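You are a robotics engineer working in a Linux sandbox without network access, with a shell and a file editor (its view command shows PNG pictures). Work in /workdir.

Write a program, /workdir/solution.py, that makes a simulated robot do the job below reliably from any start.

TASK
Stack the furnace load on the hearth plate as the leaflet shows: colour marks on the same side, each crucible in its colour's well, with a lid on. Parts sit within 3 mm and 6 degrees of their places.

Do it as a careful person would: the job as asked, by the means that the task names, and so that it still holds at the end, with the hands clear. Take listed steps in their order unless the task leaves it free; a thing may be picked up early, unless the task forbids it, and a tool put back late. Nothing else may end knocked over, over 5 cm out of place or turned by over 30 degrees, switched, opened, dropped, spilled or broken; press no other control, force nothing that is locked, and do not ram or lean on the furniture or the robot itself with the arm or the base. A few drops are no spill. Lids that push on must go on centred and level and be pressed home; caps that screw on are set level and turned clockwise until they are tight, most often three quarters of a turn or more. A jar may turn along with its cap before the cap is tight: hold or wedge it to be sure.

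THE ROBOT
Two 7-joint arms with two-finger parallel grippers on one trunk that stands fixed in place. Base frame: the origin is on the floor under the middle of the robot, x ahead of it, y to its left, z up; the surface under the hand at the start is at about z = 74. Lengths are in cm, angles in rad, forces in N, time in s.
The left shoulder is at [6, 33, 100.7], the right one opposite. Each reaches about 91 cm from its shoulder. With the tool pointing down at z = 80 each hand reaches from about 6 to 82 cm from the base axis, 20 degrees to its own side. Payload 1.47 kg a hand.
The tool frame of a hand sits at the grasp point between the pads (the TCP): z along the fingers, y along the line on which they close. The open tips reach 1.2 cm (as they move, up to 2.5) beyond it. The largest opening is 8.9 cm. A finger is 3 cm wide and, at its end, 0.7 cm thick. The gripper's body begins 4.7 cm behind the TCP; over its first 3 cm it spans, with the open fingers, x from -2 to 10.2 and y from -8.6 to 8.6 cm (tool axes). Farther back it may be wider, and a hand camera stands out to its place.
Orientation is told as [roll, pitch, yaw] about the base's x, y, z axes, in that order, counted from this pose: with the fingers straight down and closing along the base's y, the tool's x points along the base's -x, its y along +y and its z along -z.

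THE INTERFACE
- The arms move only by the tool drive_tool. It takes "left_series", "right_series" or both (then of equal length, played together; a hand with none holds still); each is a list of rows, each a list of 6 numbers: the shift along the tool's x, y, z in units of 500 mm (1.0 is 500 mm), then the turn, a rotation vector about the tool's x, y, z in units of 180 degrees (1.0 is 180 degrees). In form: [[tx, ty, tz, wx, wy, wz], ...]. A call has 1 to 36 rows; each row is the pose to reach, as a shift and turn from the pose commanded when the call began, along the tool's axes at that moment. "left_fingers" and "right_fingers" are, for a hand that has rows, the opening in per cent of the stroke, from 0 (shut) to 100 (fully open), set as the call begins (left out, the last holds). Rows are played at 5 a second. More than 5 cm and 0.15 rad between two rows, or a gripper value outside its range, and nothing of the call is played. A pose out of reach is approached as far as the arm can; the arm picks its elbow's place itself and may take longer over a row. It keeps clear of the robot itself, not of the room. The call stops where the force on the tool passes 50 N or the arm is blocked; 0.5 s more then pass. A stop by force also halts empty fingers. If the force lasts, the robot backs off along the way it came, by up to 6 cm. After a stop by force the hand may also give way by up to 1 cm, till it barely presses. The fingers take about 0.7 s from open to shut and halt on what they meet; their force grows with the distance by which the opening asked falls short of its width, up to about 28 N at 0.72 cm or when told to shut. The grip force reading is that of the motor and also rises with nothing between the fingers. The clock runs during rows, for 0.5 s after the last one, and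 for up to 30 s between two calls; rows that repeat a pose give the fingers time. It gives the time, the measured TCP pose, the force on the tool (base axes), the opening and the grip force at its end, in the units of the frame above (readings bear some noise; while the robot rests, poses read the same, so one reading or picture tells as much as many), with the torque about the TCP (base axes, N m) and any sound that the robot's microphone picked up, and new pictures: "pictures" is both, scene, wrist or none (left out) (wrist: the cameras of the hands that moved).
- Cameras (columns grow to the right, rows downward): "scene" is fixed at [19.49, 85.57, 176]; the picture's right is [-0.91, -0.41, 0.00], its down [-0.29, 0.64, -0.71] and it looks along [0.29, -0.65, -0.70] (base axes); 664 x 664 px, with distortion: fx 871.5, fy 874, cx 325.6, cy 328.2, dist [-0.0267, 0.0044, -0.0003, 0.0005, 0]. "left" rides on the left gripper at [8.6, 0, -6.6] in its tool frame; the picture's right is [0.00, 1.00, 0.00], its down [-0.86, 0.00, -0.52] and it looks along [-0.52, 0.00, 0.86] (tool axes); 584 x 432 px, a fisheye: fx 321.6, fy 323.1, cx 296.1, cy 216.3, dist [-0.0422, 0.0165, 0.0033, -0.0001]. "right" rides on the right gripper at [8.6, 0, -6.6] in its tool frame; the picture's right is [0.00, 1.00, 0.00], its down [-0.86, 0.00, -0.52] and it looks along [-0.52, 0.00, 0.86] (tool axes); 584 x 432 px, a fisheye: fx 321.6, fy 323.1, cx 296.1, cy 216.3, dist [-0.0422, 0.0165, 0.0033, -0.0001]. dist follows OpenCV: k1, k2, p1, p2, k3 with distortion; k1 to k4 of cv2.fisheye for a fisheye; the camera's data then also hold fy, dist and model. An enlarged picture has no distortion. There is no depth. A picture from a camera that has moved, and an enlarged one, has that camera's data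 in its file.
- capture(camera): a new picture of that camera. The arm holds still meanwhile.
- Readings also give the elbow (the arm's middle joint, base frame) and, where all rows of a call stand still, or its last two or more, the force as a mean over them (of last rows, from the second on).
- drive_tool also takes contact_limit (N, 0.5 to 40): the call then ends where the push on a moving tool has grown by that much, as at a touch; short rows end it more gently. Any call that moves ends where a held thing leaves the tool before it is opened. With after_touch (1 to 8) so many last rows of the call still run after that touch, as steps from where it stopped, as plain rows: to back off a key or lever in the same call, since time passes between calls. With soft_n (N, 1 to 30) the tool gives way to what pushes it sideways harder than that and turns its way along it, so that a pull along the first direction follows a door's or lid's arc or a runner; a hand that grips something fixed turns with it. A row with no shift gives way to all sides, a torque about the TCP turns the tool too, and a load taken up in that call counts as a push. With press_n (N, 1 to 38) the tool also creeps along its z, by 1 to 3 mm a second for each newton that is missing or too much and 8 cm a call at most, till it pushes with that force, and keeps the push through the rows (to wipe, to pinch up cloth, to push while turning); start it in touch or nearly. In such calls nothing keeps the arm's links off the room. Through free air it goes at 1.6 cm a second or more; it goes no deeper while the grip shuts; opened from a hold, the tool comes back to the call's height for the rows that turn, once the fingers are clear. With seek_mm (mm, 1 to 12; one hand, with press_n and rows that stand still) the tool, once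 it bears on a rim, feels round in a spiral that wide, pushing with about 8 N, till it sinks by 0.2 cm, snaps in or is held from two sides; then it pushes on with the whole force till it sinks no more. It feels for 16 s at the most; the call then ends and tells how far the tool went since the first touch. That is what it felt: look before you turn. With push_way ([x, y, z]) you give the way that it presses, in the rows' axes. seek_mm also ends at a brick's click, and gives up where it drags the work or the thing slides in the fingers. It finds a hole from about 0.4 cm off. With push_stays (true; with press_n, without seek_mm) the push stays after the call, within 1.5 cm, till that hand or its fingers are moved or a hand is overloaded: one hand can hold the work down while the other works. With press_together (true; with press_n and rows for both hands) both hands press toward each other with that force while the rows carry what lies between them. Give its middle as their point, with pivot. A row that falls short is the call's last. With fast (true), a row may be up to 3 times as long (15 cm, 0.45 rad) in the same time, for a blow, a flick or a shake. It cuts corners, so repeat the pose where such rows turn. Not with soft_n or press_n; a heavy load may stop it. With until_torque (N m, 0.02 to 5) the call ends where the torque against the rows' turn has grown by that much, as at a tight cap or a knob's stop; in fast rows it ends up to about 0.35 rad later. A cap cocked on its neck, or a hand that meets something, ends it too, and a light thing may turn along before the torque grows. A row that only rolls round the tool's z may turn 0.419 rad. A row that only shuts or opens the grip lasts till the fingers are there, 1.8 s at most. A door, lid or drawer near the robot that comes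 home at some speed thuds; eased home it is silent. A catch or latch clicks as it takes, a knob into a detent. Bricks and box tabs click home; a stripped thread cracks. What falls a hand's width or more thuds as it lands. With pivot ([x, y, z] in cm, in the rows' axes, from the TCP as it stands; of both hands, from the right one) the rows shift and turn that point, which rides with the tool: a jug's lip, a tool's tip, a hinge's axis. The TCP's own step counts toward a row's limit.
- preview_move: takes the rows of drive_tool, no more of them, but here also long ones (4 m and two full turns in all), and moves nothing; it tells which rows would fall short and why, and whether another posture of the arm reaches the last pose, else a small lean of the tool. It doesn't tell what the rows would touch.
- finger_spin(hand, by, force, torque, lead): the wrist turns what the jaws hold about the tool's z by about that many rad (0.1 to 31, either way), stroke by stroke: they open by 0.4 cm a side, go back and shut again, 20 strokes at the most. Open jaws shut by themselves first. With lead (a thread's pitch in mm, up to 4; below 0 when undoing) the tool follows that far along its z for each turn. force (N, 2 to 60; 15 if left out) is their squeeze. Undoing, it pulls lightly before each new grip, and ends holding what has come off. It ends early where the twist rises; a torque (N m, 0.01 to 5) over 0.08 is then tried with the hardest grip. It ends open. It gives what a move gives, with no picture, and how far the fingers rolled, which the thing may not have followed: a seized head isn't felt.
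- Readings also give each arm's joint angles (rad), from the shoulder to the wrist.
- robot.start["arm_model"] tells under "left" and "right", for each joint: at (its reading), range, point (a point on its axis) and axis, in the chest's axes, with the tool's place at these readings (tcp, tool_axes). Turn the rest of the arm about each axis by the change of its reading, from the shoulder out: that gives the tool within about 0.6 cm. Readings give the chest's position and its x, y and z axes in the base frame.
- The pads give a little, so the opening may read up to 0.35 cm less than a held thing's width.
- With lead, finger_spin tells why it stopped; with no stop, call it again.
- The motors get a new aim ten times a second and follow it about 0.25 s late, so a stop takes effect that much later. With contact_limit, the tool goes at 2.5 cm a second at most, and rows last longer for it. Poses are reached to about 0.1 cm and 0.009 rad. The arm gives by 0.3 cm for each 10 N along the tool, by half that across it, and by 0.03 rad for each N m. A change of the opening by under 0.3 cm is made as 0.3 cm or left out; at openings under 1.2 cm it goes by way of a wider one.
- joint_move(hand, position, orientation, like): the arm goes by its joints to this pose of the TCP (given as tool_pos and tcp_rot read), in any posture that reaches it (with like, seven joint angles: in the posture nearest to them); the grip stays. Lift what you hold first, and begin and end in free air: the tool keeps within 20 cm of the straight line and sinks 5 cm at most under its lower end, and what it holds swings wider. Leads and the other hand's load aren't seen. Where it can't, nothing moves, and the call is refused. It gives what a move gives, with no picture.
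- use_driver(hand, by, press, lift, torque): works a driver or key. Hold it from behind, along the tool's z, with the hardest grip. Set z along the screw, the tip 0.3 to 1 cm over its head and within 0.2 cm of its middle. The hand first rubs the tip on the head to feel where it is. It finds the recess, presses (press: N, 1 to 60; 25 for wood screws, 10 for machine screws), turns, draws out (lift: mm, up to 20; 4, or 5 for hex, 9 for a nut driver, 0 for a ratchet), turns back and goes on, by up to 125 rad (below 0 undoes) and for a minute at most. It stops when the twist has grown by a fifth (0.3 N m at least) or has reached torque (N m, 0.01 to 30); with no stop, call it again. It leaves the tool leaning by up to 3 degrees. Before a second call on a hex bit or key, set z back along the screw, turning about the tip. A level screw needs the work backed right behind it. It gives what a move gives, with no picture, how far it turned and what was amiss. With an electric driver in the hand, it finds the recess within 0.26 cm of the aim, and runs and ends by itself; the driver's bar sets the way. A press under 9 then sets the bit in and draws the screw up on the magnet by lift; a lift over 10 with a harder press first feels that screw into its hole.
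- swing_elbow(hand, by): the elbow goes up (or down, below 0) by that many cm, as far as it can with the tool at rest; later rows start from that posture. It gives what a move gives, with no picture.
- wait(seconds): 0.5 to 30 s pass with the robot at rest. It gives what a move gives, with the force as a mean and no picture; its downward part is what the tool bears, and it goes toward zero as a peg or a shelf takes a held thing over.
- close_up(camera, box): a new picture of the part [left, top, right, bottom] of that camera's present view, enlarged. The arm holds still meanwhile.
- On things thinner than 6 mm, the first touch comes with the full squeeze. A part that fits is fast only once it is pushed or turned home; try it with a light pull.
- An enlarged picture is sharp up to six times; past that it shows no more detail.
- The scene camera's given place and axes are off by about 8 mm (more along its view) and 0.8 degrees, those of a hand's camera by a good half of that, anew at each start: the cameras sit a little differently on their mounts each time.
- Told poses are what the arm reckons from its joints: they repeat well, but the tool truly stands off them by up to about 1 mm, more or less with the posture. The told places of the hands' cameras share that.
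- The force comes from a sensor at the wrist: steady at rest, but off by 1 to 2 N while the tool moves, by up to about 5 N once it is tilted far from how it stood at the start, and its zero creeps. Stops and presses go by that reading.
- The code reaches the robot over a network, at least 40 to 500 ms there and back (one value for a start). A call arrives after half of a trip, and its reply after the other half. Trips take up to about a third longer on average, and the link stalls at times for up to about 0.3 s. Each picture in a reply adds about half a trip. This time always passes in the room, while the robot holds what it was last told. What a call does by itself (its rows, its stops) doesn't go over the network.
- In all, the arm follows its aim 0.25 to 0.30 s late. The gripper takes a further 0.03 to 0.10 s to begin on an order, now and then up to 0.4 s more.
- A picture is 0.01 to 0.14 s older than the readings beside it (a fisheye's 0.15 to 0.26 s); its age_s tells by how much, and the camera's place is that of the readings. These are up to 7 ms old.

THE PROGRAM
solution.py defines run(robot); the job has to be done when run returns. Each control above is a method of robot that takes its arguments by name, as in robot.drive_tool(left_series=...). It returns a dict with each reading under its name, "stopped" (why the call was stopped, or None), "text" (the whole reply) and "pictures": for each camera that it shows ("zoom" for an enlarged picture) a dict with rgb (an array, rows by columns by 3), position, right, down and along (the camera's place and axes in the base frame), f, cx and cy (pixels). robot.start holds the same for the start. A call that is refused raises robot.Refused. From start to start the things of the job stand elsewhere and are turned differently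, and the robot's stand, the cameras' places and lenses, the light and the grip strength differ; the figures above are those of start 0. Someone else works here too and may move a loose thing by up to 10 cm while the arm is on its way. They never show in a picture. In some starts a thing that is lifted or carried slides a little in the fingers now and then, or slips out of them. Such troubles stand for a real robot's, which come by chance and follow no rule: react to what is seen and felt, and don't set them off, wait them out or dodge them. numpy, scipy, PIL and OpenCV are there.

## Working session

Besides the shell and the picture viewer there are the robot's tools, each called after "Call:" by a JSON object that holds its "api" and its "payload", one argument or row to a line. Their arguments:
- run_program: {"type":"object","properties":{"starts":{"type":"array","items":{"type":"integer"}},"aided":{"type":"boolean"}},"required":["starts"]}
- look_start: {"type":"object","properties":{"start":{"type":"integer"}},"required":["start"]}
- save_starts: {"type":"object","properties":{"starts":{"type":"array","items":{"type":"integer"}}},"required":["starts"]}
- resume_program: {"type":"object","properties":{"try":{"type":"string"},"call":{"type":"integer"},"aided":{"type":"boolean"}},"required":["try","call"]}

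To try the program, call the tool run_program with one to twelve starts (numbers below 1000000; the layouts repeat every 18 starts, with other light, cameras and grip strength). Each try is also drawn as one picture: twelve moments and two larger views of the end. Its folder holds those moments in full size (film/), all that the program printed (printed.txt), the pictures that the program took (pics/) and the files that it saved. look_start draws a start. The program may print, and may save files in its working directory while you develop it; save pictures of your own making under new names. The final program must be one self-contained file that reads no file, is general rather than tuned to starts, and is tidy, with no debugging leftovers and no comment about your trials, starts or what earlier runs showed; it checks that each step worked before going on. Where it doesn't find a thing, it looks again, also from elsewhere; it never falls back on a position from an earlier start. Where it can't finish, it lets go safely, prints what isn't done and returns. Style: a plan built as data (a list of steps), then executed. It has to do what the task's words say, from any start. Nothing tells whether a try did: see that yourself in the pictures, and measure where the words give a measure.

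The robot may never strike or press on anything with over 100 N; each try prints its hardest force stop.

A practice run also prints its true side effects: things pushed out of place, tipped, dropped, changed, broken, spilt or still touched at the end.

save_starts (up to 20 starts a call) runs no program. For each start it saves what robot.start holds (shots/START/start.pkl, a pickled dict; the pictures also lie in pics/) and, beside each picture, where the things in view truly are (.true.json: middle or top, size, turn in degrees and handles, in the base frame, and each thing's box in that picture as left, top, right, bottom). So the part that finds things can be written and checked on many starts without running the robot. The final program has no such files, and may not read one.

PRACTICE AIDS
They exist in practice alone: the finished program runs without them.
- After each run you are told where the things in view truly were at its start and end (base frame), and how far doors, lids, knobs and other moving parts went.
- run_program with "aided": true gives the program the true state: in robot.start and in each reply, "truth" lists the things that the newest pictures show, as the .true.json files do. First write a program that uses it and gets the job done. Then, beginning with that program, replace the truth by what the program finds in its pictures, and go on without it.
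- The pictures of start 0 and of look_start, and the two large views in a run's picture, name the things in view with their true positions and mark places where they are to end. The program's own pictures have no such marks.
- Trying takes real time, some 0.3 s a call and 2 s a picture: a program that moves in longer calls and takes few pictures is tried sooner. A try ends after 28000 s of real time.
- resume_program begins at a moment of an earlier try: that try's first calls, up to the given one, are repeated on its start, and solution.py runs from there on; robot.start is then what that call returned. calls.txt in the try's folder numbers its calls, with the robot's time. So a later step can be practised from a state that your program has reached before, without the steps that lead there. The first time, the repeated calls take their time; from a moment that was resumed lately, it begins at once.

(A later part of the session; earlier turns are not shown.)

```bash
cd /workdir; cat src/40_bench.py
```

```text
# ---------------------------------------------------------------- what stands where

PARTS = (SHELF, LEAFLET, PROP, CRUCIBLE, LID, RING)
LEAFLET_SLOPE, TRAY_FLOOR = 60, 0.4
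ANY_FLOOR = 0.28    # a height from which a fit finds both the table and a tray's floor

# How readily a fit may shift along and turn about x, y and z.
LEVEL = (1, 1, 0.12, 0.01, 0.01, 8)
TIPPY = (1, 1, 0.25, 10, 10, 8)
HELD = (0.04, 0.04, 0.2, 0.5, 0.8, 0.5)
TILTS = {SHELF: ((0, 12), (0, -12), (0, 24), (0, -24), (4, 0), (-4, 0))}


def upright(at):
    return pose(at[:3, 3], yaw_of(at))


def turned_round(kind, at):
    """The poses in which a long thing fills about the same spot the other way round."""
    middles = [pose(carry(at, kind.shape.middle - UP * lower))
               for lower in ((0, 0.45) if kind is PROP else (0,))]
    return [middle @ pose(yaw=180) @ inv(middle) @ at for middle in middles]


def postures(kind):
    """The ways in which a thing can rest on the origin: standing, and then lying."""
    lying = [pose(UP * flank, 0, 88 if kind.round else 90) @ pose(-kind.shape.middle, -yaw)
             for (yaw, _), flank in zip(kind.grips, kind.flanks)]
    return [pose(-UP * kind.shape.corners[:, 2].min()), *lying]


def rests(kind, lying=False):
    """The poses in which to look for a thing, over the origin."""
    if kind is LEAFLET:
        return [pose((0, 0, 0.2), yaw, 0, LEAFLET_SLOPE) @ pose((0, 14.85, 0))
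                for yaw in range(-110, -65, 5)]
    if lying:
        yaws = range(0, 360, 12)
    else:
        yaws = [0] if kind.round else range(0, 180, 15 if kind is PROP else 5)
    return [pose((0, 0, 0 if kind is PLATE else ANY_FLOOR), yaw) @ posture
            for posture in postures(kind) if lies(posture) == lying for yaw in yaws]


class Bench:
    """The things as they were last seen."""

    def __init__(self):
        self.table = 74.0
        self.loose = []
        self.built = {}     # the plate and what has been put on it, by name

    def things(self, *but):
        return [thing for thing in [*self.built.values(), *self.loose] if thing not in but]

    def known(self, kind):
        return [thing for thing in self.things() if thing.kind is kind]

    def safe_level(self):
        """The height above which nothing is in the way."""
        return 1.6 + max([self.table + 8.1] + [thing.heights.max() for thing in self.things()
                                               if thing.kind is not LEAFLET])

    def seat(self, place):
        return self.built[place.base].pose @ place.seat

    def move_plate(self, to):
        """What stands on the plate moves along with it."""
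        change = upright(to) @ inv(self.built["plate"].pose)
        for thing in self.built.values():
            thing.pose = change @ thing.pose

    def floors(self, kind):
        """The heights on which a thing that has fallen may come to rest."""
        bearers = map(self.known, (PLATE, PROP if kind is SHELF else SHELF))
        return [self.table, *(things[0].heights.max() for things in bearers if things)]

    def find_plate(self, view, middle):
        """Look for the plate where it was, then all round `middle`; tell whether it is there."""
        plate = self.built.get("plate")
        matches = scan(view, PLATE, rests(PLATE), np.r_[middle, self.table], 20, 0.7)
        starts = [start @ pose(yaw=turn) for _, start in matches[:3] for turn in (0, 180)]
        fits = []
        for start in starts + [plate.pose] if plate else starts:
            riders = [Thing(thing.kind, start @ inv(plate.pose) @ thing.pose)
                      for thing in self.built.values() if thing is not plate]
            found = fit(view, PLATE.shape, start, (1, 1, 0.5, 0.5, 0.5, 8), riders, reach=1)
            if (found.support > 0.78 and found.share > 0.15
                    and painted(view, PLATE, found.pose, riders)
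                    and not (riders and angle_between(found.pose, plate.pose) > 90)):
                fits.append(found)
        if fits:
            self.built.setdefault("plate", Thing(PLATE, np.eye(4)))
            self.move_plate(max(fits, key=lambda found: found.support).pose)
        return bool(fits)

    def measure(self, view, kind, start, others, reach=0.45):
        """Fit a thing that stands free; it is taken as level unless it clearly tilts."""
        if kind is LEAFLET:
            return fit(view, kind.shape, start, (2, 2, 0.5, 3, 3, 5), others, reach)

        def lifted(at, by):
            """The pose that looks the same from the camera, but is higher."""
            ray = view.eye - carry(at, kind.shape.middle)
            return shifted(at, ray / ray[2] * by)

        def height(at):
            return Thing(kind, at).heights.min() - self.table

        shape = LYING_PROP if kind is PROP and lies(start) else kind.shape
        top, middle = pose(UP * shape.corners[:, 2].max()), pose(shape.middle)
        level = start if lies(start) else upright(start @ top) @ inv(top)
        floors = (TRAY_FLOOR, 0) if height(level) < 1 else (height(level),)
        starts = [lifted(level, floor - height(level)) for floor in floors]
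        found = best_of(fit(view, shape, at, LEVEL, others, reach) for at in starts)
        if 0.35 < found.support < 0.9:
            tilts = [(0, 0), *TILTS.get(kind, ((14, 0), (-14, 0), (0, 14), (0, -14)))]
            spins = (0, -16, 16) if shape is LYING_PROP else (0,)
            starts = [start] + [found.pose @ middle @ pose(0, spin, *tilt) @ inv(middle)
                                for spin, tilt in product(spins, tilts)]
            tipped = best_of(fit(view, shape, at, TIPPY, others, reach) for at in starts)
            if tipped.support > max(found.support + 0.1, 0.84):
                found = tipped
        return Fit(lifted(found.pose, max(-height(found.pose), 0)), found.support, found.share)

    def recognise(self, view, kind, start, others, reach=0.45, doubt=0.65):
        """The thing near that pose, if the picture bears one out."""
        starts = [start, *turned_round(kind, start)] if kind is SHELF or lies(start) else [start]
        fits = [self.measure(view, kind, at, others, reach) for at in starts]
        found = best_of(found for found in fits if painted(view, kind, found.pose, others))
        if found.support < doubt or found.share < (0.55 if kind.shape.radius < 5 else 0.25):
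            return None
        colour = colour_of(view, found.pose, others) if kind is CRUCIBLE else None
        return Thing(kind, found.pose, colour) if colour or kind is not CRUCIBLE else None

    def discover(self, view, kind, middle, span, lying=False):
        """Add the things of a kind that are new round `middle`, and rest at its height."""
        step = 0.25 if kind.round else 0.3 if kind is PROP else 0.7
        matches = scan(view, kind, rests(kind, lying), middle, span, step)
        for score, start in matches[:4 + 3 * kind.count]:
            others = self.things()
            core = carry(start, kind.shape.middle[None])
            if any(other.gap(core) < 0.5 for other in others):
                continue
            doubt = {CRUCIBLE: 0.75, PROP: 0.89 - 0.08 * lying}.get(kind, max(1.4 - score, 0.7))
            thing = doubt < 1 and self.recognise(view, kind, start, others, 1.5 * step, doubt)
            if thing and self.add(thing) and kind.count == 1:
                break

    def add(self, thing):
        """Note a loose thing. If it is the only one of its sort, it is no longer where it was."""
        twins = [old for old in self.known(thing.kind)
                 if old.colour == thing.colour and (thing.colour or thing.kind.count == 1)]
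        if any(old not in self.loose for old in twins):
            return False
        self.loose = [old for old in self.loose if old not in twins] + [thing]
        return True

    def refresh(self, view, middle, span, sought=None):
        """Correct, drop and add loose things round `middle`, as the picture shows them.

        If one of the kind `sought` is still missing then, it may have fallen over.
        """
        for thing in [thing for thing in self.loose if thing.kind is not LEAFLET]:
            others = self.things(thing)
            points = view.outline(thing.kind.shape, thing.pose)[0]
            enough = len(points) * (0.4 if thing.kind is SHELF else 0.8)
            if norm((thing.middle - middle)[:2]) > span:
                continue
            if view.shows(points, others).sum() <= enough:
                if any(other.gap(thing.middle[None]) < 0 for other in others):
                    self.loose.remove(thing)
            elif seen := self.recognise(view, thing.kind, thing.pose, others):
                thing.pose, thing.colour = seen.pose, seen.colour
            else:
                self.loose.remove(thing)
        for kind in PARTS:
            if kind.round or len(self.known(kind)) < kind.count:
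                self.discover(view, kind, np.r_[middle[:2], self.table], span)
        for floor, lying in list(product(self.floors(sought), (False, True)))[1:] if sought else ():
            if len(self.known(sought)) < sought.count and (sought.flanks or not lying):
                self.discover(view, sought, np.r_[middle[:2], floor], span, lying)

    def sits(self, view, place):
        """Whether the picture shows a part in its place; None if too little of it is in sight."""
        thing = self.built[place.name]
        others = self.things(thing)
        shape = SEATED_LID if thing.kind is LID else thing.kind.shape
        found = fit(view, shape, thing.pose, (1, 1, 0.15, 5, 5, 3), others)
        if found.share < 0.35:
            return None
        thing.pose = found.pose
        miss = inv(self.seat(place)) @ found.pose
        askew = 0 if thing.kind.round else abs(wrap(2 * yaw_of(miss))) / 2
        if (found.support < 0.6 or norm(miss[:2, 3]) > 0.4 or abs(miss[2, 3]) > 0.33
                or max(tilt_of(miss), askew) > (1.5 if thing.kind is SHELF else 6)):
            return False
        thing.pose = pose((*found.pose[:2, 3], self.seat(place)[2, 3]), yaw_of(found.pose))
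        return True

    def spare_places(self, kind):
        """For each posture a free spot on the table, between the plate and the robot."""
        def room(place):
            skin = carry(self.seat(place), kind.shape.skin)
            return min(thing.gap(skin) for thing in self.things())

        front = -12 * np.sign(self.built["plate"].pose[0, 1])
        return [max((Place("spare part", kind, "plate", shifted(posture, (x, front, -PLATE_THICK)))
                     for x in (0, 5, -5, 10, -10)), key=room) for posture in postures(kind)]
```

```bash
cd /workdir; cat src/50_work.py
```

```text
# ---------------------------------------------------------------- choosing grasps

TOUCHING = 0.15     # at this gap the hand may touch a thing
COLLIDES = 70       # the cost of a pose at which it does
DETOUR = 20         # the cost of putting a part down to take it anew


@dataclass
class Grasp:
    hand: Hand
    thing: Thing
    local: np.ndarray   # the pose of the tool in the frame of the thing
    width: float
    cost: float
    direct: bool        # whether the part can go straight to its place in this hold

    @property
    def tool(self):
        return self.thing.pose @ self.local

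    @property
    def opening(self):
        return self.width + self.thing.kind.leeway

    def touches(self, thing):
        return thing.gap(carry(self.tool, sweep(round(self.opening, 1)))) < TOUCHING


def holds(kind):
    """The ways to hold a part, as: pose of the tool in its frame, width, drawback.

    Leaning, off its middle or askew, the hand reaches farther.
    """
    if kind is SHELF:
        variants = [*product((0, 10, 20, 30, 40), (0, 1, 2), (0,)),
                    *product((30, 40), (2,), (-10, -5, 5, 10))]
    else:
        variants = [(lean, -0.6 * np.sign(lean) * (kind in (LID, RING)), 0)
                    for lean in (0, 10, 20, 30, -10, -20)]
    for (yaw, width), (lean, offset, skew) in product(kind.grips, variants):
        height = kind.grip_height + 1.35 * abs(np.sin(np.radians(lean)))
        tips = pose(yaw=yaw) @ tool_pose((-offset, 0, height), skew, lean)
        drawback = (lean / 15) ** 2 * (3 if kind in (LID, RING) else 1) + (lean < 0)
        yield (tips @ pose((0, 0, -tip_length(width))), width + 0.02 * abs(skew),
               drawback + abs(offset) + abs(skew))


def lying_holds(kind):
    """The like for a part that lies: holds in which it can be stood up, or else laid down anew."""
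    for ((yaw, width), flank), lean in product(zip(kind.grips, kind.flanks), (-30, 60, 90, 110)):
        past_axis = min(flank - 0.2 - 1.4 * abs(np.cos(np.radians(lean))), 1.1)
        tips = tool_pose((np.sign(lean) * past_axis, 0, kind.grip_height + 0.6), 0, lean)
        yield pose(yaw=yaw) @ tips @ pose((0, 0, -tip_length(width))), width, 0


def awkwardness(hand, tool, opening, target, obstacles):
    """What speaks against a pose of the tool: reach, twist, room and the camera's sight."""
    forearm = forearm_end(tool)
    if forearm[:, 2].min() < target[:, 2].min() + 1.5:
        return np.inf
    least, most = sorted((hand.spare(tool), hand.spare(raised(tool, 10))))
    if least < 0.4 or most > FOLDED or hand.stretch(tool)[0] < 21:
        return np.inf
    twist = abs(hand.twist(tool))
    _, pitch, roll = angles_of(tool)
    if twist > 140 or abs(roll) > 25 or pitch > 40:
        return np.inf
    skin = np.vstack([carry(tool, sweep(round(opening, 1))), forearm])
    gap = min((thing.gap(skin) for thing in obstacles), default=3)
    blocked = hidden(carry(tool, MOUNT[:3, 3]), target, obstacles).mean()
    return (max(0.6 * (2.5 - least), 0.3 * (most - 28), 0) + (twist / 100) ** 2 + (roll / 12) ** 2
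            + 4 * max(1.3 - gap, 0) ** 2 + COLLIDES * (gap < TOUCHING) + 5 * blocked)


def best_turn(hand, kind, at, local, opening, obstacles, shunned=()):
    """The best of the turns that leave a part as it is, for a tool at `local`; with its cost.

    Poses of the tool like those in `shunned` cost more.
    """
    target = carry(at, kind.shape.corners)
    turns = [pose(yaw=yaw) for yaw in range(0, 360, kind.turn)]
    costs = [awkwardness(hand, tool, opening, target, obstacles)
             + 3 * sum(distance(tool, bad) < 2 and angle_between(tool, bad) < 25 for bad in shunned)
             for tool in (at @ turn @ local for turn in turns)]
    return turns[np.argmin(costs)], min(costs)


# ---------------------------------------------------------------- the work

STATIONS = ((60, 0), (60, 28), (60, -30), (50, 14), (50, -14), (62, 44), (62, -46), (68, 14),
            (68, -16), (45, 36), (45, -36))
TRIES = 8


class Worker:
    def __init__(self, robot):
        self.robot = robot
        self.hands = [Hand(robot, "left", 1), Hand(robot, "right", -1)]
        self.bench = Bench()
        self.busy = None    # the hand that is not parked
        self.done = set()   # the names of the steps that have worked
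        self.places = []    # the places that have been filled
        self.shunned = []   # poses of a tool at which something went wrong
        self.stations = deque(STATIONS)
        self.offers = 0     # how many more times the load may be brought to its place

    def execute(self, plan):
        """Always do the first step that is not done; a look may find one undone again."""
        failures = Counter()
        while step := next((step for step in plan if step.name not in self.done), None):
            try:
                getattr(self, step.action)(*step.arguments)
                self.done.add(step.name)
            except (Trouble, self.robot.Refused) as trouble:
                print(f"{step.name}: {trouble}")
                failures[step.name] += 1
                if failures[step.name] == TRIES:
                    raise

    # moving about

    def travel(self, hand, tool, opening=None):
        """Go up, across and to a safe height over `tool`, once the other hand has made room."""
        if self.busy is not hand or (hand.cramped and not hand.load):
            self.withdraw()
        self.busy = hand
        self.cross(hand, tool, opening)

    def cross(self, hand, tool, opening=None):
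        level = self.bench.safe_level()
        if distance(above := hand.lifted(hand.aim, level), hand.aim) > 0.3:
            hand.move(above)
        hand.move(hand.lifted(tool, level), level, opening)

    def descend(self, hand, tool):
        """Come straight down to the pose; tell whether something was touched on the way."""
        above = hand.lifted(tool, self.bench.safe_level())
        if distance(hand.tool, above) > 0.3 or angle_between(hand.tool, above) > 1:
            self.cross(hand, tool)
        return hand.feel(above, tool)

    def park(self, hand):
        with suppress(FellShort):
            self.cross(hand, tool_pose((52, 60 * hand.side, self.bench.table + 24), 30 * hand.side))
        if (hand.cramped or abs(hand.joints[2]) > 35) and not hand.load:
            hand.unwind()

    def withdraw(self):
        if self.busy:
            self.park(self.busy)
        self.busy = None

    def unfold(self):
        for hand in self.hands:
            height = max(hand.tool[2, 3], self.bench.table + 24)
            hand.move(tool_pose((*hand.tool[:2, 3], height), hand.bearing(hand.tool)))
            self.park(hand)

    # looking round

    def free_hand(self, y):
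        """An empty hand with which to look at something that far to the left."""
        return max([hand for hand in self.hands if not hand.load] or self.hands,
                   key=lambda hand: hand.side * np.clip(y, -40, 40) + 16 * (hand is self.busy))

    def look_at(self, hand, target, yaw, lean, away, box=WIDE):
        self.travel(hand, hand.eased(aimed(target, yaw, lean, away), 2), FULL_OPENING)
        return hand.look(box)

    def overview(self, x, y):
        return self.look_at(self.free_hand(y), (min(x, 66), y, self.bench.table), 0, 31, 32)

    def survey(self):
        """Find the plate, and make sure that what has been put on it still sits right."""
        bench = self.bench
        stations = [thing.middle[:2] for thing in bench.known(PLATE)] + list(STATIONS)
        if not any(bench.find_plate(self.overview(*spot), spot) for spot in stations):
            raise Trouble("the plate was not found")
        places = [place for place in self.places if not self.covered(place)]
        if places:
            middle = np.mean([bench.seat(place)[:3, 3] for place in places], axis=0)
            view = self.look_at(self.free_hand(middle[1]), middle, 0, 0, 24)
            bench.find_plate(view, middle[:2])
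            for place in places:
                if bench.sits(view, place) is False:
                    self.confirm(place)

    def covered(self, place):
        """Whether something has been put on or over that place."""
        later = self.places[self.places.index(place) + 1:]
        return any(other.base == place.name or other.kind is SHELF for other in later)

    def confirm(self, place):
        """Look at a doubtful part from other sides. If it does not sit, it has to be put anew."""
        bench, thing = self.bench, self.bench.built[place.name]
        hand, large = self.free_hand(thing.middle[1]), thing.kind is SHELF
        for yaw in (-40, 40):
            view = self.look_at(hand, thing.middle, hand.bearing(thing.pose) + yaw, 10,
                                24 if large else 16, WIDE if large else MEDIUM)
            if bench.sits(view, place):
                return
        self.places.remove(place)
        self.done.discard(place.name)
        bench.loose.append(bench.built.pop(place.name))
        raise Trouble(f"the {place.name} does not sit right")

    def calibrate(self, index):
        hand, bench = self.hands[index], self.bench
        plate = bench.built["plate"]
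        bearing = hand.bearing(plate.pose)
        views = [self.look_at(hand, plate.middle, bearing + yaw * hand.side, lean, 24)
                 for yaw, lean in ((100, 0), (40, 40), (0, -5), (-50, 30), (-100, 0))]
        self.done.discard(FIND_PLATE)
        hand.calibrate(views, plate)
        self.done.add(FIND_PLATE)
        bench.table = plate.pose[2, 3] - PLATE_THICK

    def scout(self, x, y, sought):
        self.bench.refresh(self.overview(x, y), np.array([min(x, 66) + 4, y, 0]), 24, sought)

    def search(self, found, sought=None):
        """Look at the table from one station after the other, till `found()` holds."""
        if sought and self.busy and not found():
            self.scout(*self.busy.tool[:2, 3], sought)
        for _ in STATIONS * (2 if sought else 1):
            if not found():
                self.scout(*self.stations[0], sought)
                self.stations.rotate(-1)

    def take_stock(self):
        self.search(lambda: all(len(self.bench.known(kind)) >= kind.count for kind in PARTS))

    # picking

    def parts_for(self, place):
        """The parts that will do; one that already lies on the place has to be the one."""
        parts, seat = list(filter(place.takes, self.bench.loose)), self.bench.seat(place)
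        return [thing for thing in parts if distance(thing.pose, seat) < 2.5] or parts

    def placing(self, hand, place, local, width):
        """How best to turn a part that is held at `local` in its place, and what that costs."""
        seat = self.bench.seat(place)
        skin = carry(seat, place.kind.shape.skin)
        obstacles = [thing for thing in self.bench.things() if thing.gap(skin) > 0.3]
        return best_turn(hand, place.kind, seat, local, width + 0.8, obstacles, self.shunned)

    def choose(self, place, parts):
        """The part, hand and grasp that are least awkward, both to take it and to place it.

        Where no grasp will do for both, one that gets the part to a spare place is chosen.
        """
        kind, bench, grasps = place.kind, self.bench, []
        spare, *beds = bench.spare_places(kind)
        for goal, lying, detours in ((place, False, 0), (spare, False, 1), (spare, True, 1),
                                     *((bed, True, 2) for bed in beds)):
            things = [thing for thing in parts if thing.lying == lying]
            ways = (lying_holds if lying else holds)(kind) if things else ()
            for hand, (local, width, drawback) in product(self.hands, ways):
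                cost = drawback + DETOUR * detours
                if cost > min((grasp.cost for grasp in grasps), default=np.inf):
                    continue
                cost += self.placing(hand, goal, local, width)[1]
                for thing in things if cost < np.inf else ():
                    turn, taking = best_turn(hand, kind, thing.pose, local, width + kind.leeway,
                                             bench.things(thing), self.shunned)
                    taking += distance(thing.pose, bench.seat(place)) / 15 + 2 * thing.misses
                    grasps.append(
                        Grasp(hand, thing, turn @ local, width, cost + taking, goal is place))
        best = min(grasps, key=lambda grasp: grasp.cost, default=None)
        if best is None or best.cost == np.inf:
            bench.loose = [thing for thing in bench.loose if thing not in parts]
            raise Trouble("no hand can reach the part")
        return best

    def approach(self, place):
        """Bring a hand over a part for the place, and make sure that it still stands there."""
        bench = self.bench
        for _ in range(TRIES):
            self.search(lambda: self.parts_for(place), place.kind)
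            if not self.parts_for(place):
                raise LookupError(f"no part was found for the {place.name}")
            grasp = self.choose(place, self.parts_for(place))
            hand, thing, middle = grasp.hand, grasp.thing, grasp.thing.middle
            self.travel(hand, grasp.tool, grasp.opening)
            before = {other: other.pose for other in bench.loose}
            view = hand.look(WIDE if thing.kind is SHELF else MEDIUM)
            bench.refresh(view, middle, 14, thing.kind if thing.lying else None)
            if thing in self.parts_for(place) and all(
                    other in before and distance(other.pose, before[other]) < 0.7
                    for other in bench.loose if norm(other.middle - middle) < 9):
                return grasp
        raise Trouble("the part does not stay where it is")

    def unblocked(self, grasp):
        """The grasp or, if another part is in its way, one to take that part aside."""
        for thing in self.bench.loose:
            if thing is not grasp.thing and thing.kind.grips and grasp.touches(thing):
                other = self.choose(self.bench.spare_places(thing.kind)[0], [thing])
                if other.cost < COLLIDES:
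                    self.travel(other.hand, other.tool, other.opening)
                    return other
        return grasp

    def pick(self, grasp):
        hand, thing, kind = grasp.hand, grasp.thing, grasp.thing.kind
        thing.misses += 1
        self.shunned.append(grasp.tool)
        if self.descend(hand, raised(grasp.tool, 0.7)):
            raise Trouble("the fingers met something on the way down")
        found = self.bench.measure(hand.look(WIDE if kind is SHELF else NEAR), kind, thing.pose,
                                   self.bench.things(thing))
        if found.support > 0.7:
            thing.pose = found.pose
        elif found.share > 0.15:
            self.bench.loose.remove(thing)
            raise Trouble("the part is not between the fingers")
        hand.feel(grasp.tool)
        if distance(hand.tool, grasp.tool) > min(0.1 + 0.25 * thing.misses, 0.75):
            raise Trouble("the fingers do not get round the part")
        hand.set_fingers(0)
        if abs(hand.width - grasp.width) > 0.45:
            hand.set_fingers(grasp.opening)
            raise Trouble("the fingers did not close on the part")
        self.bench.loose.remove(thing)
        hand.take(thing)
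        thing.misses, self.shunned, self.offers = 0, [], 2 if grasp.direct else 0

    def fetch(self, place):
        """The hand with a part for the place, in a hold in which it may go in."""
        for _ in range(2 * TRIES):
            hand = next((hand for hand in self.hands if hand.load), None)
            if hand is None:
                self.pick(self.unblocked(self.approach(place)))
            elif self.offers and place.takes(hand.load):
                self.offers -= 1
                return hand
            else:
                self.set_aside(hand)
        raise Trouble("the part cannot be held in a way that suits its place")

    # placing

    def sight_load(self, hand, view):
        """Measure how the load lies in the fingers, where it may have slid up or down."""
        load, axes = hand.load, pose(yaw=angles_of(hand.tool)[0])
        highest = (hand.tool @ hand.taken)[2, 3] + load.kind.rise
        fits = []
        for slides in ((0, -0.35, -0.7, -1.05), (0.25, 0.5, 0.8, 1.2, -1.4)):
            fits += [fit(view, load.kind.shape, raised(load.pose, slide), HELD, axes=axes)
                     for slide in slides]
            found = max((new for new in fits if new.pose[2, 3] < highest), default=Fit(None),
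                        key=lambda new: new.support - 0.1 * distance(new.pose, load.pose))
            if found.support > 0.75:
                break
        if found.support < 0.6:
            raise Trouble("the part does not show in the fingers")
        load.pose, hand.grip = found.pose, inv(hand.tool) @ found.pose

    def sight_base(self, hand, view, place):
        base = self.bench.built[place.base]
        others = self.bench.things(base) + [hand.load]
        found = fit(view, base.kind.shape, base.pose, (1, 1, 0.1, 0.01, 0.01, 2), others)
        if found.share < 0.12:
            return
        if found.support < 0.45:
            self.done.discard(FIND_PLATE)
            raise Trouble(f"the {place.base} is not where it was")
        if base.kind is PLATE:
            self.bench.move_plate(found.pose)
        else:
            base.pose = found.pose

    def lower(self, hand, place):
        """Bring the load into its place, and let go once it is felt to be home."""
        kind, bench = place.kind, self.bench
        large = kind is SHELF

        def goal(height=0.0):
            return raised(bench.seat(place) @ turn @ inv(hand.grip), height)

        def home():
            return hand.tool[2, 3] < goal(0.5 * kind.sink)[2, 3]

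        for _ in range(2):
            turn, cost = self.placing(hand, place, inv(hand.grip), hand.width)
            if cost > COLLIDES:
                raise Trouble("the part cannot be placed as it is held")
            grip = hand.grip
            short = np.copysign(7 * large, hand.tool[0, 3] - goal()[0, 3])
            self.travel(hand, shifted(goal(), [short, 0, 0]))
            view = hand.look(WIDE if large else MEDIUM)
            self.sight_load(hand, view)
            self.sight_base(hand, view, place)
            if angle_between(grip, hand.grip) < 5:
                break
        if self.descend(hand, goal(kind.sink + 1.0)):
            raise Trouble("the part met something on the way down")
        view = hand.look(WIDE if large else NEAR)
        self.sight_load(hand, view)
        if not large:
            self.sight_base(hand, view, place)
        hand.move(goal(kind.sink + 0.4))
        hand.feel(goal(-0.3), stride=0.2)
        down = list(hand.tool[2, :3] * -1)
        if not home():
            hand.drive([hand.aim] * 12, press_n=6, soft_n=1, push_way=down)
        if not home() and kind is not RING:
            hand.drive([hand.aim] * 3, press_n=8, seek_mm=3, push_way=down)
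        if not home():
            raise Trouble("the part does not go into its place")
        return self.let_go(hand)

    def let_go(self, hand):
        thing, hand.load = hand.load, None
        self.bench.loose.append(thing)
        hand.set_fingers(hand.width + 0.8)
        hand.move(raised(hand.aim, 5))
        return thing

    def set_aside(self, hand):
        """Stand the load on the table by feel or, if the hold does not allow that, lay it there."""
        for spare in self.bench.spare_places(hand.load.kind):
            turn, cost = self.placing(hand, spare, inv(hand.grip), hand.width)
            if cost < COLLIDES:
                break
        else:
            raise Trouble("the part cannot be put down as it is held")
        goal = self.bench.seat(spare) @ turn @ inv(hand.grip)
        self.shunned.append(goal)
        self.travel(hand, goal)
        if not self.descend(hand, raised(goal, 1)):
            hand.feel(raised(goal, -1), stride=0.2)
        self.let_go(hand)

    def put(self, place):
        try:
            hand = self.fetch(place)
            thing = self.lower(hand, place)
        except Dropped:
            self.done.discard(FIND_PLATE)
            self.scout(*self.busy.tool[:2, 3], place.kind)
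            raise
        self.bench.loose.remove(thing)
        self.bench.built[place.name] = thing
        self.places.append(place)
        if not self.bench.sits(hand.look(WIDE if thing.kind is SHELF else NEAR), place):
            self.confirm(place)

    def give_up(self):
        """Put down what is held, at a spare place or else where it is, and take the hands away."""
        for hand in self.hands:
            with suppress(Trouble, self.robot.Refused):
                if hand.load:
                    self.set_aside(hand)
            with suppress(Trouble, self.robot.Refused):
                if hand.load:
                    hand.feel(raised(hand.aim, self.bench.table - hand.load.heights.min()))
                    self.let_go(hand)
        with suppress(Trouble, self.robot.Refused):
            self.withdraw()


def run(robot):
    worker, plan = Worker(robot), make_plan()
    try:
        worker.execute(plan)
    except Exception as error:
        undone = [step.name for step in plan if step.name not in worker.done]
        print(f"Giving up ({error}). Not done: {', '.join(undone)}")
        worker.give_up()
```

```bash
cd /workdir; cat src/20_vision.py; cat dev/lib.py; cat dev/hook.py
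```

```text
# ---------------------------------------------------------------- vision

class View:
    """An enlarged picture of a hand's camera, with the pose of that hand."""

    def __init__(self, picture, tool, mount, width):
        self.image = cv2.GaussianBlur(picture["rgb"].astype(np.float32), (0, 0), 0.7)
        self.focal = picture["f"]
        self.centre = np.array([picture["cx"], picture["cy"]]) - 0.5
        self.tool, self.hand = tool, gripper(round(width, 1))
        self.fields = {}
        self.use(mount)

    def use(self, mount):
        self.camera = self.tool @ mount
        self.eye = self.camera[:3, 3]

    def project(self, points):
        local = (points - self.eye) @ self.camera[:3, :3]
        return local[..., :2] / np.maximum(local[..., 2:], 0.1) * self.focal + self.centre

    def inside(self, pixels, border=4):
        return ((pixels > border) & (pixels < np.array(self.image.shape[1::-1]) - border)).all(-1)

    def scale(self, point):
        """Pixels to a cm at that point."""
        return self.focal / max((point - self.eye) @ self.camera[:3, 2], 5)

    def sample(self, pixels):
        return cv2.remap(self.image, pixels.astype(np.float32), None, cv2.INTER_CUBIC,
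                         borderMode=cv2.BORDER_REPLICATE)

    def colours(self, points):
        return self.sample(self.project(points)[None])[0].clip(1, 255)

    def shows(self, points, others=()):
        """Which points are in the picture, and neither behind the hand nor behind `others`."""
        shown = self.inside(self.project(points))
        shown[shown] = ~hidden(self.eye, points[shown], others)
        local = inv(self.tool)
        shown[shown] = ~self.hand.hides(carry(local, self.eye), carry(local, points[shown]), 0.12)
        return shown

    def field(self, key, blur):
        """The direction in which the key brightens, as unit vectors at clear edges."""
        if (key, blur) not in self.fields:
            smooth = cv2.GaussianBlur(key(np.log(self.image + 12)), (0, 0), blur)
            slope = np.dstack(np.gradient(smooth)[::-1]) * blur
            self.fields[key, blur] = slope / np.hypot(norm(slope, axis=2, keepdims=True), 0.05)
        return self.fields[key, blur]

    def outline(self, shape, at):
        points, tangents, clear = shape.outline(carry(inv(at), self.eye))
        return carry(at, points), tangents @ at[:3, :3].T, clear

    def lefts(self, points, tangents):
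        """Pixels of edge samples, and the picture's direction to the left of each edge."""
        pixels = self.project(points)
        ahead = unit(self.project(points + 0.01 * tangents) - pixels)
        return pixels, np.c_[ahead[:, 1], -ahead[:, 0]]

    def snap(self, pixels, normals, reach):
        """Offset along each normal of the best edge within `reach` pixels, and its contrast."""
        steps = np.arange(-reach - 1.5, reach + 1.6, 0.5)
        line = pixels[:, None] + steps[:, None] * normals[:, None]
        aside = (normals[:, ::-1] * [1, -1])[:, None]
        profile = sum(self.sample(line + k * aside) for k in (-1.2, 0, 1.2)) / 3
        slope = norm(profile[:, 2:] - profile[:, :-2], axis=2)
        peak = (slope[:, 1:-1] >= slope[:, :-2]) & (slope[:, 1:-1] > slope[:, 2:])
        liking = np.exp(-(steps[2:-2] / reach) ** 2)
        best = np.argmax(peak * np.sqrt(slope[:, 1:-1]) * liking, axis=1)
        rows = np.arange(len(pixels))
        before, top, after = (slope[rows, best + k] for k in range(3))
        offset = 0.25 * (before - after) / np.minimum(before - 2 * top + after, -1e-6)
        level = norm(profile[rows, best + 2], axis=1) + 40
        return steps[best + 2] + offset.clip(-0.5, 0.5), peak[rows, best] * top / level


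def hidden(eye, points, things):
    behind = np.zeros(len(points), bool)
    for thing in things:
        if len(points) and (norm(np.cross(unit(points - eye), thing.middle - eye), axis=1).min()
                            < thing.kind.shape.radius):
            local = inv(thing.pose)
            behind |= thing.kind.shape.hides(carry(local, eye), carry(local, points), 0.04)
    return behind


@dataclass
class Fit:
    pose: np.ndarray
    support: float = 0.0    # the share of the edges in sight that the picture bears out
    share: float = 0.0      # the share of the edges that are in sight


def fit(view, shape, start, slack, others=(), reach=0.3, axes=np.eye(4)):
    """Move a shape from `start` till its edges lie on those of the picture.

    `slack` says how readily it shifts along and turns about the `axes`; `reach` is how far off
    the start may be.
    """
    at, axes = start.copy(), axes[:3, :3]
    stiffness = 1 / (np.r_[slack[:3], np.radians(slack[3:])] + 1e-6) ** 2
    moved = np.zeros(6)
    scale = view.scale(carry(at, shape.middle))
    blur = max(0.35, 0.01 * scale)
    for search in np.geomspace(max(reach * scale, 2.5), 2, 5):
        points, tangents, clear = view.outline(shape, at)
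        shown = view.shows(points, others)
        if shown.sum() < 12:
            return Fit(start)
        points = points[shown]
        pixels, normals = view.lefts(points, tangents[shown])
        offsets, contrast = view.snap(pixels, normals, search)
        pivot = carry(at, shape.middle)
        motions = [np.broadcast_to(axis, points.shape) for axis in axes.T]
        motions += [np.cross(axis, points - pivot) for axis in axes.T]
        rates = np.stack([((view.project(points + 1e-3 * motion) - pixels) * normals).sum(1) / 1e-3
                          for motion in motions], axis=1)
        trust = np.clip(contrast / 0.03, 0, 1) ** 2 * 0.1 / blur ** 2
        step = np.zeros(6)
        for spread in np.geomspace(search, max(0.2 * search, 1.5 * blur), 5):
            misfit = offsets - rates @ step
            weighted = rates.T * trust / (1 + (misfit / spread) ** 2) ** 2
            step = np.linalg.solve(weighted @ rates + np.diag(stiffness),
                                   weighted @ offsets - stiffness * moved)
        moved += step
        turn = Rotation.from_rotvec(axes @ step[3:]).as_matrix()
        at = rigid(pivot + axes @ step[:3] - turn @ pivot, turn) @ at
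    found = (abs(offsets - rates @ step) < 2.5 * blur) & (contrast > 0.012)
    counted = clear[shown] | found
    return Fit(at, found.sum() / max(counted.sum(), 1), shown.mean())


def best_of(fits):
    return max(fits, key=lambda found: found.support * min(found.share, 0.3), default=Fit(None))


def scan(view, kind, rests, middle, span, step):
    """Try the poses `rests` all over a square round `middle`; give the best matches with scores."""
    field = view.field(kind.key, round(max(0.6 * step * view.scale(middle), 1), 1))
    tiles = int(np.ceil(span / (10 * step)))
    ticks = (np.arange(20 * tiles) - 10 * tiles) * step
    grid = middle + np.stack(np.meshgrid(ticks, ticks, 0), -1)[:, :, 0]
    scores = np.zeros((len(rests), *grid.shape[:2]), np.float32)
    for row, column in product(range(0, len(ticks), 20), repeat=2):
        tile = np.s_[row:row + 20, column:column + 20]
        spots = grid[tile].reshape(-1, 3)
        if not view.inside(view.project(spots)).any():
            continue
        for rest, score in zip(rests, scores):
            points, tangents, clear = view.outline(kind.shape, shifted(rest, spots.mean(0)))
            if clear.sum() < 12:
                continue
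            kept = np.flatnonzero(clear)[thinned(points[clear], max(step, kind.shape.radius / 9))]
            normals = view.lefts(points[kept], tangents[kept])[1]
            pixels = view.project(points[kept] - spots.mean(0) + spots[:, None])
            slopes = cv2.remap(field, pixels.astype(np.float32), None, cv2.INTER_LINEAR)
            score[tile] = np.einsum("spk,pk->s", slopes, normals).reshape(20, 20) / len(kept)
    best = scores.max(0)
    peaks = np.argwhere((best == cv2.dilate(best, np.ones((7, 7)))) & (best > 0.3))
    return sorted(((best[r, c], shifted(rests[scores[:, r, c].argmax()], grid[r, c]))
                   for r, c in peaks), key=lambda match: -match[0])


HUES = {"red": 6, "orange": 28, "yellow": 50, "green": 129, "blue": 226, "purple": 272, "pink": 333}


def tint_of(view, at, others):
    """The colour of a crucible against its white body: of its band or, from above, its powder."""
    eye = carry(inv(at), view.eye)
    angles = np.arctan2(eye[1], eye[0]) + np.linspace(-0.9, 0.9, 9)
    facing = np.c_[np.cos(angles), np.sin(angles), 0 * angles]
    below, band, above = (carry(at, facing * 1.3 + UP * z) for z in (0.8, 1.75, 2.7))
    shown = view.shows(band, others) & view.shows(above, others)
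    if shown.sum() >= 3 and norm(view.project(band) - view.project(above), axis=1).mean() > 5.5:
        lower = view.colours(below) * view.shows(below, others)[:, None]
        white = np.maximum(view.colours(above), lower)
        return np.median((view.colours(band) / white)[shown], axis=0)
    powder = carry(at, circle(0.3, 2.7, sides=8))
    if norm(unit(eye)[:2]) > 0.55 or not view.shows(powder, others).all():
        return None
    rim = view.colours(carry(at, circle(1.25, CRUCIBLE_HIGH)))
    return np.median(view.colours(powder), axis=0) / np.percentile(rim, 80, axis=0)


def colour_of(view, at, others):
    tint = tint_of(view, at, others)
    if tint is None:
        return None
    if np.ptp(tint) < 0.15:
        return "black" if tint.max() < 0.26 else None
    hue = 360 * rgb_to_hsv(*tint)[0]
    return min(HUES, key=lambda name: abs(wrap(hue - HUES[name])))


def hue_of(view, at, points, others):
    """Logs of red and of blue over green at these points of a thing."""
    points = carry(at, points)
    shown = view.shows(points, others)
    if shown.sum() < 3:
        return None
    red, green, blue = np.log(view.colours(points[shown])).T
    return np.c_[red - green, blue - green]


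def clarity(view, kind, at, others):
    """How clearly a thing at this pose stands out bright all along its outline, from -1 to 1."""
    points, tangents, clear = view.outline(kind.shape, at)
    kept = clear & view.shows(points, others)
    if not kept.any():
        return 0
    pixels, normals = view.lefts(points[kept], tangents[kept])
    field = view.field(kind.key, max(round(0.05 * view.scale(at[:3, 3])), 1))
    slopes = cv2.remap(field, pixels[None].astype(np.float32), None, cv2.INTER_LINEAR)[0]
    return (slopes * normals).sum(1).mean()


def marking(view, at, others):
    """How much a board at this pose stands out from its bare surface where the marks belong."""
    marks, bare = (carry(at, [(x - aside * np.sign(x), MARK_Y, 0) for x in WELLS])
                   for aside in (0, 1.5))
    shown = view.shows(marks, others) & view.shows(bare, others)
    contrast = norm(np.log(view.colours(marks) / view.colours(bare)), axis=1)
    return contrast[shown].mean() if shown.any() else 0.15


def painted(view, kind, at, others):
    """Whether the colours at this pose are those of the kind."""
    if kind in (PLATE, SHELF):
        return marking(view, at, others) >= marking(view, at @ pose(yaw=180), others)
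    if kind is LID:
        hue = hue_of(view, at, np.vstack([circle(1.1, 0.8, sides=12), [0, 0, 1.9]]), others)
        return (hue is not None and clarity(view, kind, at, others) > 0.7
                and (abs(np.median(hue, axis=0) - [0.07, -0.13]) < 0.24).all())
    if kind is PROP:
        heights = (1, 3, 5) if lies(at) else (7.7,)
        hue = hue_of(view, at, cuboid((-0.3, 0, 0.3), (-0.8, 0, 0.8), heights), others)
        return hue is None or (abs(np.median(hue, axis=0) - [0.15, -0.3]) < 0.35).all()
    if kind is RING:
        hue = hue_of(view, at, circle(0.75, 0.9, sides=12), others)
        return hue is not None and (np.median(hue, axis=0) * [-1, 1] > [0.5, -0.35]).all()
    return True
import glob,pickle,sys,os
_src=''.join(open(f).read() for f in sorted(glob.glob('/workdir/src/[0-9]*.py')))
exec(compile(_src,'src','exec'))
from show import M
np.set_printoptions(precision=3,suppress=True,linewidth=200)
def draw(view,items,blockers=(),scale=1,img=None):
    im=view.image.clip(0,255).astype(np.uint8).copy() if img is None else img
    if scale!=1 and img is None: im=cv2.resize(im,None,fx=scale,fy=scale,interpolation=cv2.INTER_CUBIC)
    for shape,at in items:
        P,T,_=view.outline(shape,at)
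        ok=view.shows(P,blockers);P,T=P[ok],T[ok]
        if not len(P):continue
        u,n=view.lefts(P,T);o,c=view.snap(u,n,2)
        for a,b,cc in zip(u,o,c):
            col=(0,255,0) if abs(b)<1 and cc>.012 else (255,0,0)
            cv2.circle(im,tuple((((a+.5)*scale-.5)*16).round().astype(int)),16,col,-1,cv2.LINE_AA,4)
    return im
def oldviews(run):
    L=pickle.load(open(f'/workdir/runs/{run}/log.pkl','rb'));out=[];S={}
    for t,r in L:
        for h in('left','right'):
            if h+'_tool_pos' in r:
                S[h]=(rigid(r[h+'_tool_pos'],Rotation.from_euler('xyz',r[h+'_tcp_rot']).as_matrix()@np.diag([-1,1,-1])),r[h+'_gripper_width'])
        z=r['pictures'].get('zoom')
        if z is not None and z['rgb'].shape[0]==584:
            h='right' if t.startswith('right') else 'left'
            out.append((t,z,*S[h]))
    return out
_a=np.arcsin(.5172)
MOUNT0=rigid([8.63,0,-6.62],np.array([[0,1,0],[-np.cos(_a),0,-np.sin(_a)],[-np.sin(_a),0,np.cos(_a)]]).T)
def load(run):
    d=f'/workdir/runs/{run}';L=pickle.load(open(d+'/log.pkl','rb'))
    pics=sorted(glob.glob(d+'/pics/*_zoom.png'),key=lambda p:int(os.path.basename(p).split('_')[0]))
    def view(i):
        m=L['views'][i];return View(dict(m,rgb=cv2.imread(pics[i])[...,::-1]),m['tool'],m['mount'],m['width'])
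    L['view']=view;return L
KN={k.name:k for k in (PLATE,*PARTS)}
def others(f): return [Thing(KN[n],p) for n,p in f['others']]
def tool_of(r,h): return rigid(r[h+'_tool_pos'],Rotation.from_euler('xyz',r[h+'_tcp_rot']).as_matrix()*[-1,1,-1])
def crop(v,im,p,r):
    u=v.project(p);r=int(r*v.scale(p));return cv2.getRectSubPix(im,(2*r,2*r),tuple(map(float,u)))
def closeup(v,shape,at,oth=(),r=None,k=3):
    c=carry(at,shape.middle);r=int((r or shape.radius*1.25)*v.scale(c))
    im=cv2.copyMakeBorder(draw(v,[(shape,at)],oth,scale=k),*[r*k]*4,0);x,y=(v.project(c)*k).astype(int).clip(0,584*k)
    return im[y:y+2*r*k,x:x+2*r*k]
def MM(Z,cols=4,s=380,out='a'):
    M([z if isinstance(z,tuple) else ('',z) for z in Z],f'/workdir/v/{out}.png',cols,s)


# ======== development hook
import pickle as _pk, time as _tm, traceback as _tb, sys as _sys
np.set_printoptions(precision=2, suppress=True, linewidth=200)
_L = dict(views=[], fits=[], calls=[]); _F = None; _T = [0]
def _p(*a):
    print(f'{_T[0]:6.1f}', *a, file=_F, flush=True)
def _ps(T):
    e = Rotation.from_matrix(T[:3, :3]).as_euler('ZYX', degrees=True)
    return f'[{T[0,3]:.2f} {T[1,3]:.2f} {T[2,3]:.2f}|{e[0]:.1f} {e[1]:.1f} {e[2]:.1f}]'
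_view_init = View.__init__
def _vi(self, picture, tool, mount, width):
    _view_init(self, picture, tool, mount, width); self.n = len(_L['views'])
    _L['views'].append(dict(f=picture['f'], cx=picture['cx'], cy=picture['cy'], tool=tool, mount=mount, width=width, who=_sys._getframe(2).f_code.co_name))
View.__init__ = _vi
_fit = fit
def fit(view, shape, start, slack, others=(), reach=0.3, axes=np.eye(4), **k):
    f = _fit(view, shape, start, slack, others, reach, axes, **k)
    name = next((k.name for k in (PLATE, *PARTS) if k.shape is shape), 'prop' if shape is LYING_PROP else 'lid')
    fr = _sys._getframe(1); who = []
    while fr and len(who) < 5:
        if not fr.f_code.co_name.startswith(('<', 'best_of', '_')): who.append(fr.f_code.co_name)
        fr = fr.f_back
    _L['fits'].append(dict(view=view.n, kind=name, start=start, slack=slack, reach=reach, axes=axes, pose=f.pose, support=f.support, share=f.share, who=who, others=[(o.kind.name, o.pose) for o in others]))
    if 'recognise' not in who and who[0] not in ('calibrate', 'find_plate', 'sits') and who[0] != 'sight_load' and (who[0] != 'measure' or slack == LEVEL):
        _p(f'    v{view.n} {who[0]} {name}', _ps(f.pose), 'd', f.pose[:3, 3] - start[:3, 3], 'tool', (inv(view.tool) @ f.pose)[:3, 3], f's{f.support:.2f} sh{f.share:.2f}')
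    return f
class _Robot:
    def __init__(s, r): s.r = r; s.start = r.start; s.Refused = r.Refused
    def __getattr__(s, n):
        def call(**k):
            r = getattr(s.r, n)(**k); _T[0] = r.get('time', _T[0]) or _T[0]
            _L['calls'].append((n, k, {a: b for a, b in r.items() if a != 'pictures'}))
            if n == 'drive_tool':
                h = 'left' if 'left_series' in k else 'right'
                if r['stopped'] or 'press_n' in k or 'contact_limit' in k or 'reach' in r['text'] or h + '_fingers' in k and len(k[h + '_series']) == 3:
                    _p(f"  c{len(_L['calls'])} {h}", {a: b for a, b in k.items() if 'series' not in a and a != 'push_way'}, r[h + '_tool_pos'], 'w', r[h + '_gripper_width'], 'F', r[h + '_contact_force'], 'TOUCH' if 'changed by as much' in (r['stopped'] or '') else r['stopped'] or '', ' '.join(l for l in r['text'].split('\n') if not l.startswith(('time', 'left_', 'right_', 'chest', 'stopped', 'stops so far')) and 'joints allow' not in l)[:300])
            return r
        return call
def _wrap(cls, name, before=None, after=None):
    old = getattr(cls, name)
    def _w(self, *a, **k):
        if before: before(self, *a, **k)
        try: r = old(self, *a, **k)
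        except Trouble as t:
            _p('!!', name, t); raise
        if after: after(self, r, *a, **k)
        return r
    setattr(cls, name, _w)
_wrap(Worker, 'put', lambda s, step, *a: _p('== STEP', step.name))
_wrap(Worker, 'survey', lambda s: _p('== SURVEY'), lambda s, r: _p('  plate', _ps(s.bench.built['plate'].pose)))
_wrap(Worker, 'calibrate'); _wrap(Worker, 'take_stock')
_wrap(Worker, 'set_aside', lambda s, h: _p('!! set aside'))
_wrap(Worker, 'confirm', lambda s, h: _p('!! confirm', h.name))
_wrap(Bench, 'sits', None, lambda s, r, v, p: _p('  SITS', p.name, r, _ps(inv(s.seat(p)) @ _L['fits'][-1]['pose']), 's%.2f sh%.2f' % (_L['fits'][-1]['support'], _L['fits'][-1]['share'])))
def _g0(s, h, v): s._g = h.load.pose; s._n = len(_L['fits'])
def _g1(s, r, h, v):
    F = _L['fits'][s._n:]; f = next(f for f in F if f['pose'] is h.load.pose); d = h.load.pose[:3, 3] - s._g[:3, 3]
    _p(f'    v{v.n} grip', _ps(h.grip @ FLIP), 'd', d, 's%.2f' % f['support'], 'rival %.2f' % max([g['support'] for g in F if distance(g['pose'], f['pose']) > .2], default=0), 'SLID' if norm(d) > .2 else '')
_wrap(Worker, 'sight_load', _g0, _g1)
_lg = Worker.let_go
def _let_go(s, hand):
    l = _sys._getframe(1).f_locals
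    if callable(l.get('goal')): _p('  SHORT', l['place'].name, (hand.tool - l['goal']())[:3, 3])
    return _lg(s, hand)
Worker.let_go = _let_go
_wrap(Worker, 'choose', None, lambda s, g, *a: g and _p('  grasp', g.hand.name, g.direct, _ps(g.thing.pose), 'tool', angles_of(g.thing.pose @ g.local).round(), 'w', g.width, 'cost', round(g.cost, 1)))
_wrap(Hand, 'calibrate', None, lambda s, r, v, p: _p('mount', s.name, _ps(inv(MOUNT) @ s.mount), 'plate', _ps(p.pose)))
_wrap(Worker, 'take_stock', None, lambda s, r: [_p('  ', t.colour or t.kind.name, _ps(t.pose)) for t in s.bench.things()])
_ref = Bench.refresh
def _refresh(s, view, *a, **k):
    old = list(s.loose); _ref(s, view, *a, **k)
    f = lambda L: [f'{t.colour or t.kind.name}({t.pose[0,3]:.1f},{t.pose[1,3]:.1f},t{tilt_of(t.pose):.0f})' for t in L]
    gone, new = [t for t in old if t not in s.loose], [t for t in s.loose if t not in old]
    if gone or new: _p(f'  v{view.n} refresh gone', *f(gone), 'new', *f(new))
Bench.refresh = _refresh
_run = run
def run(robot):
    global _F
    _F = open('out.txt', 'w'); t = _tm.process_time()
    try: _run(_Robot(robot))
    except BaseException: _p(_tb.format_exc()); print(_tb.format_exc()[-600:])
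    _p('cpu', _tm.process_time() - t)
    _pk.dump(_L, open('log.pkl', 'wb'))
_wrap(Hand, 'unwind', lambda s: _p('  unwind', s.name, s.joints.round()), lambda s, r: _p('   ->', s.joints.round(), _ps(s.tool @ FLIP)))
_wrap(Worker, 'give_up', lambda s: _p('!! GIVE UP', _tb.format_exc()))
import warnings; warnings.simplefilter('ignore')
```

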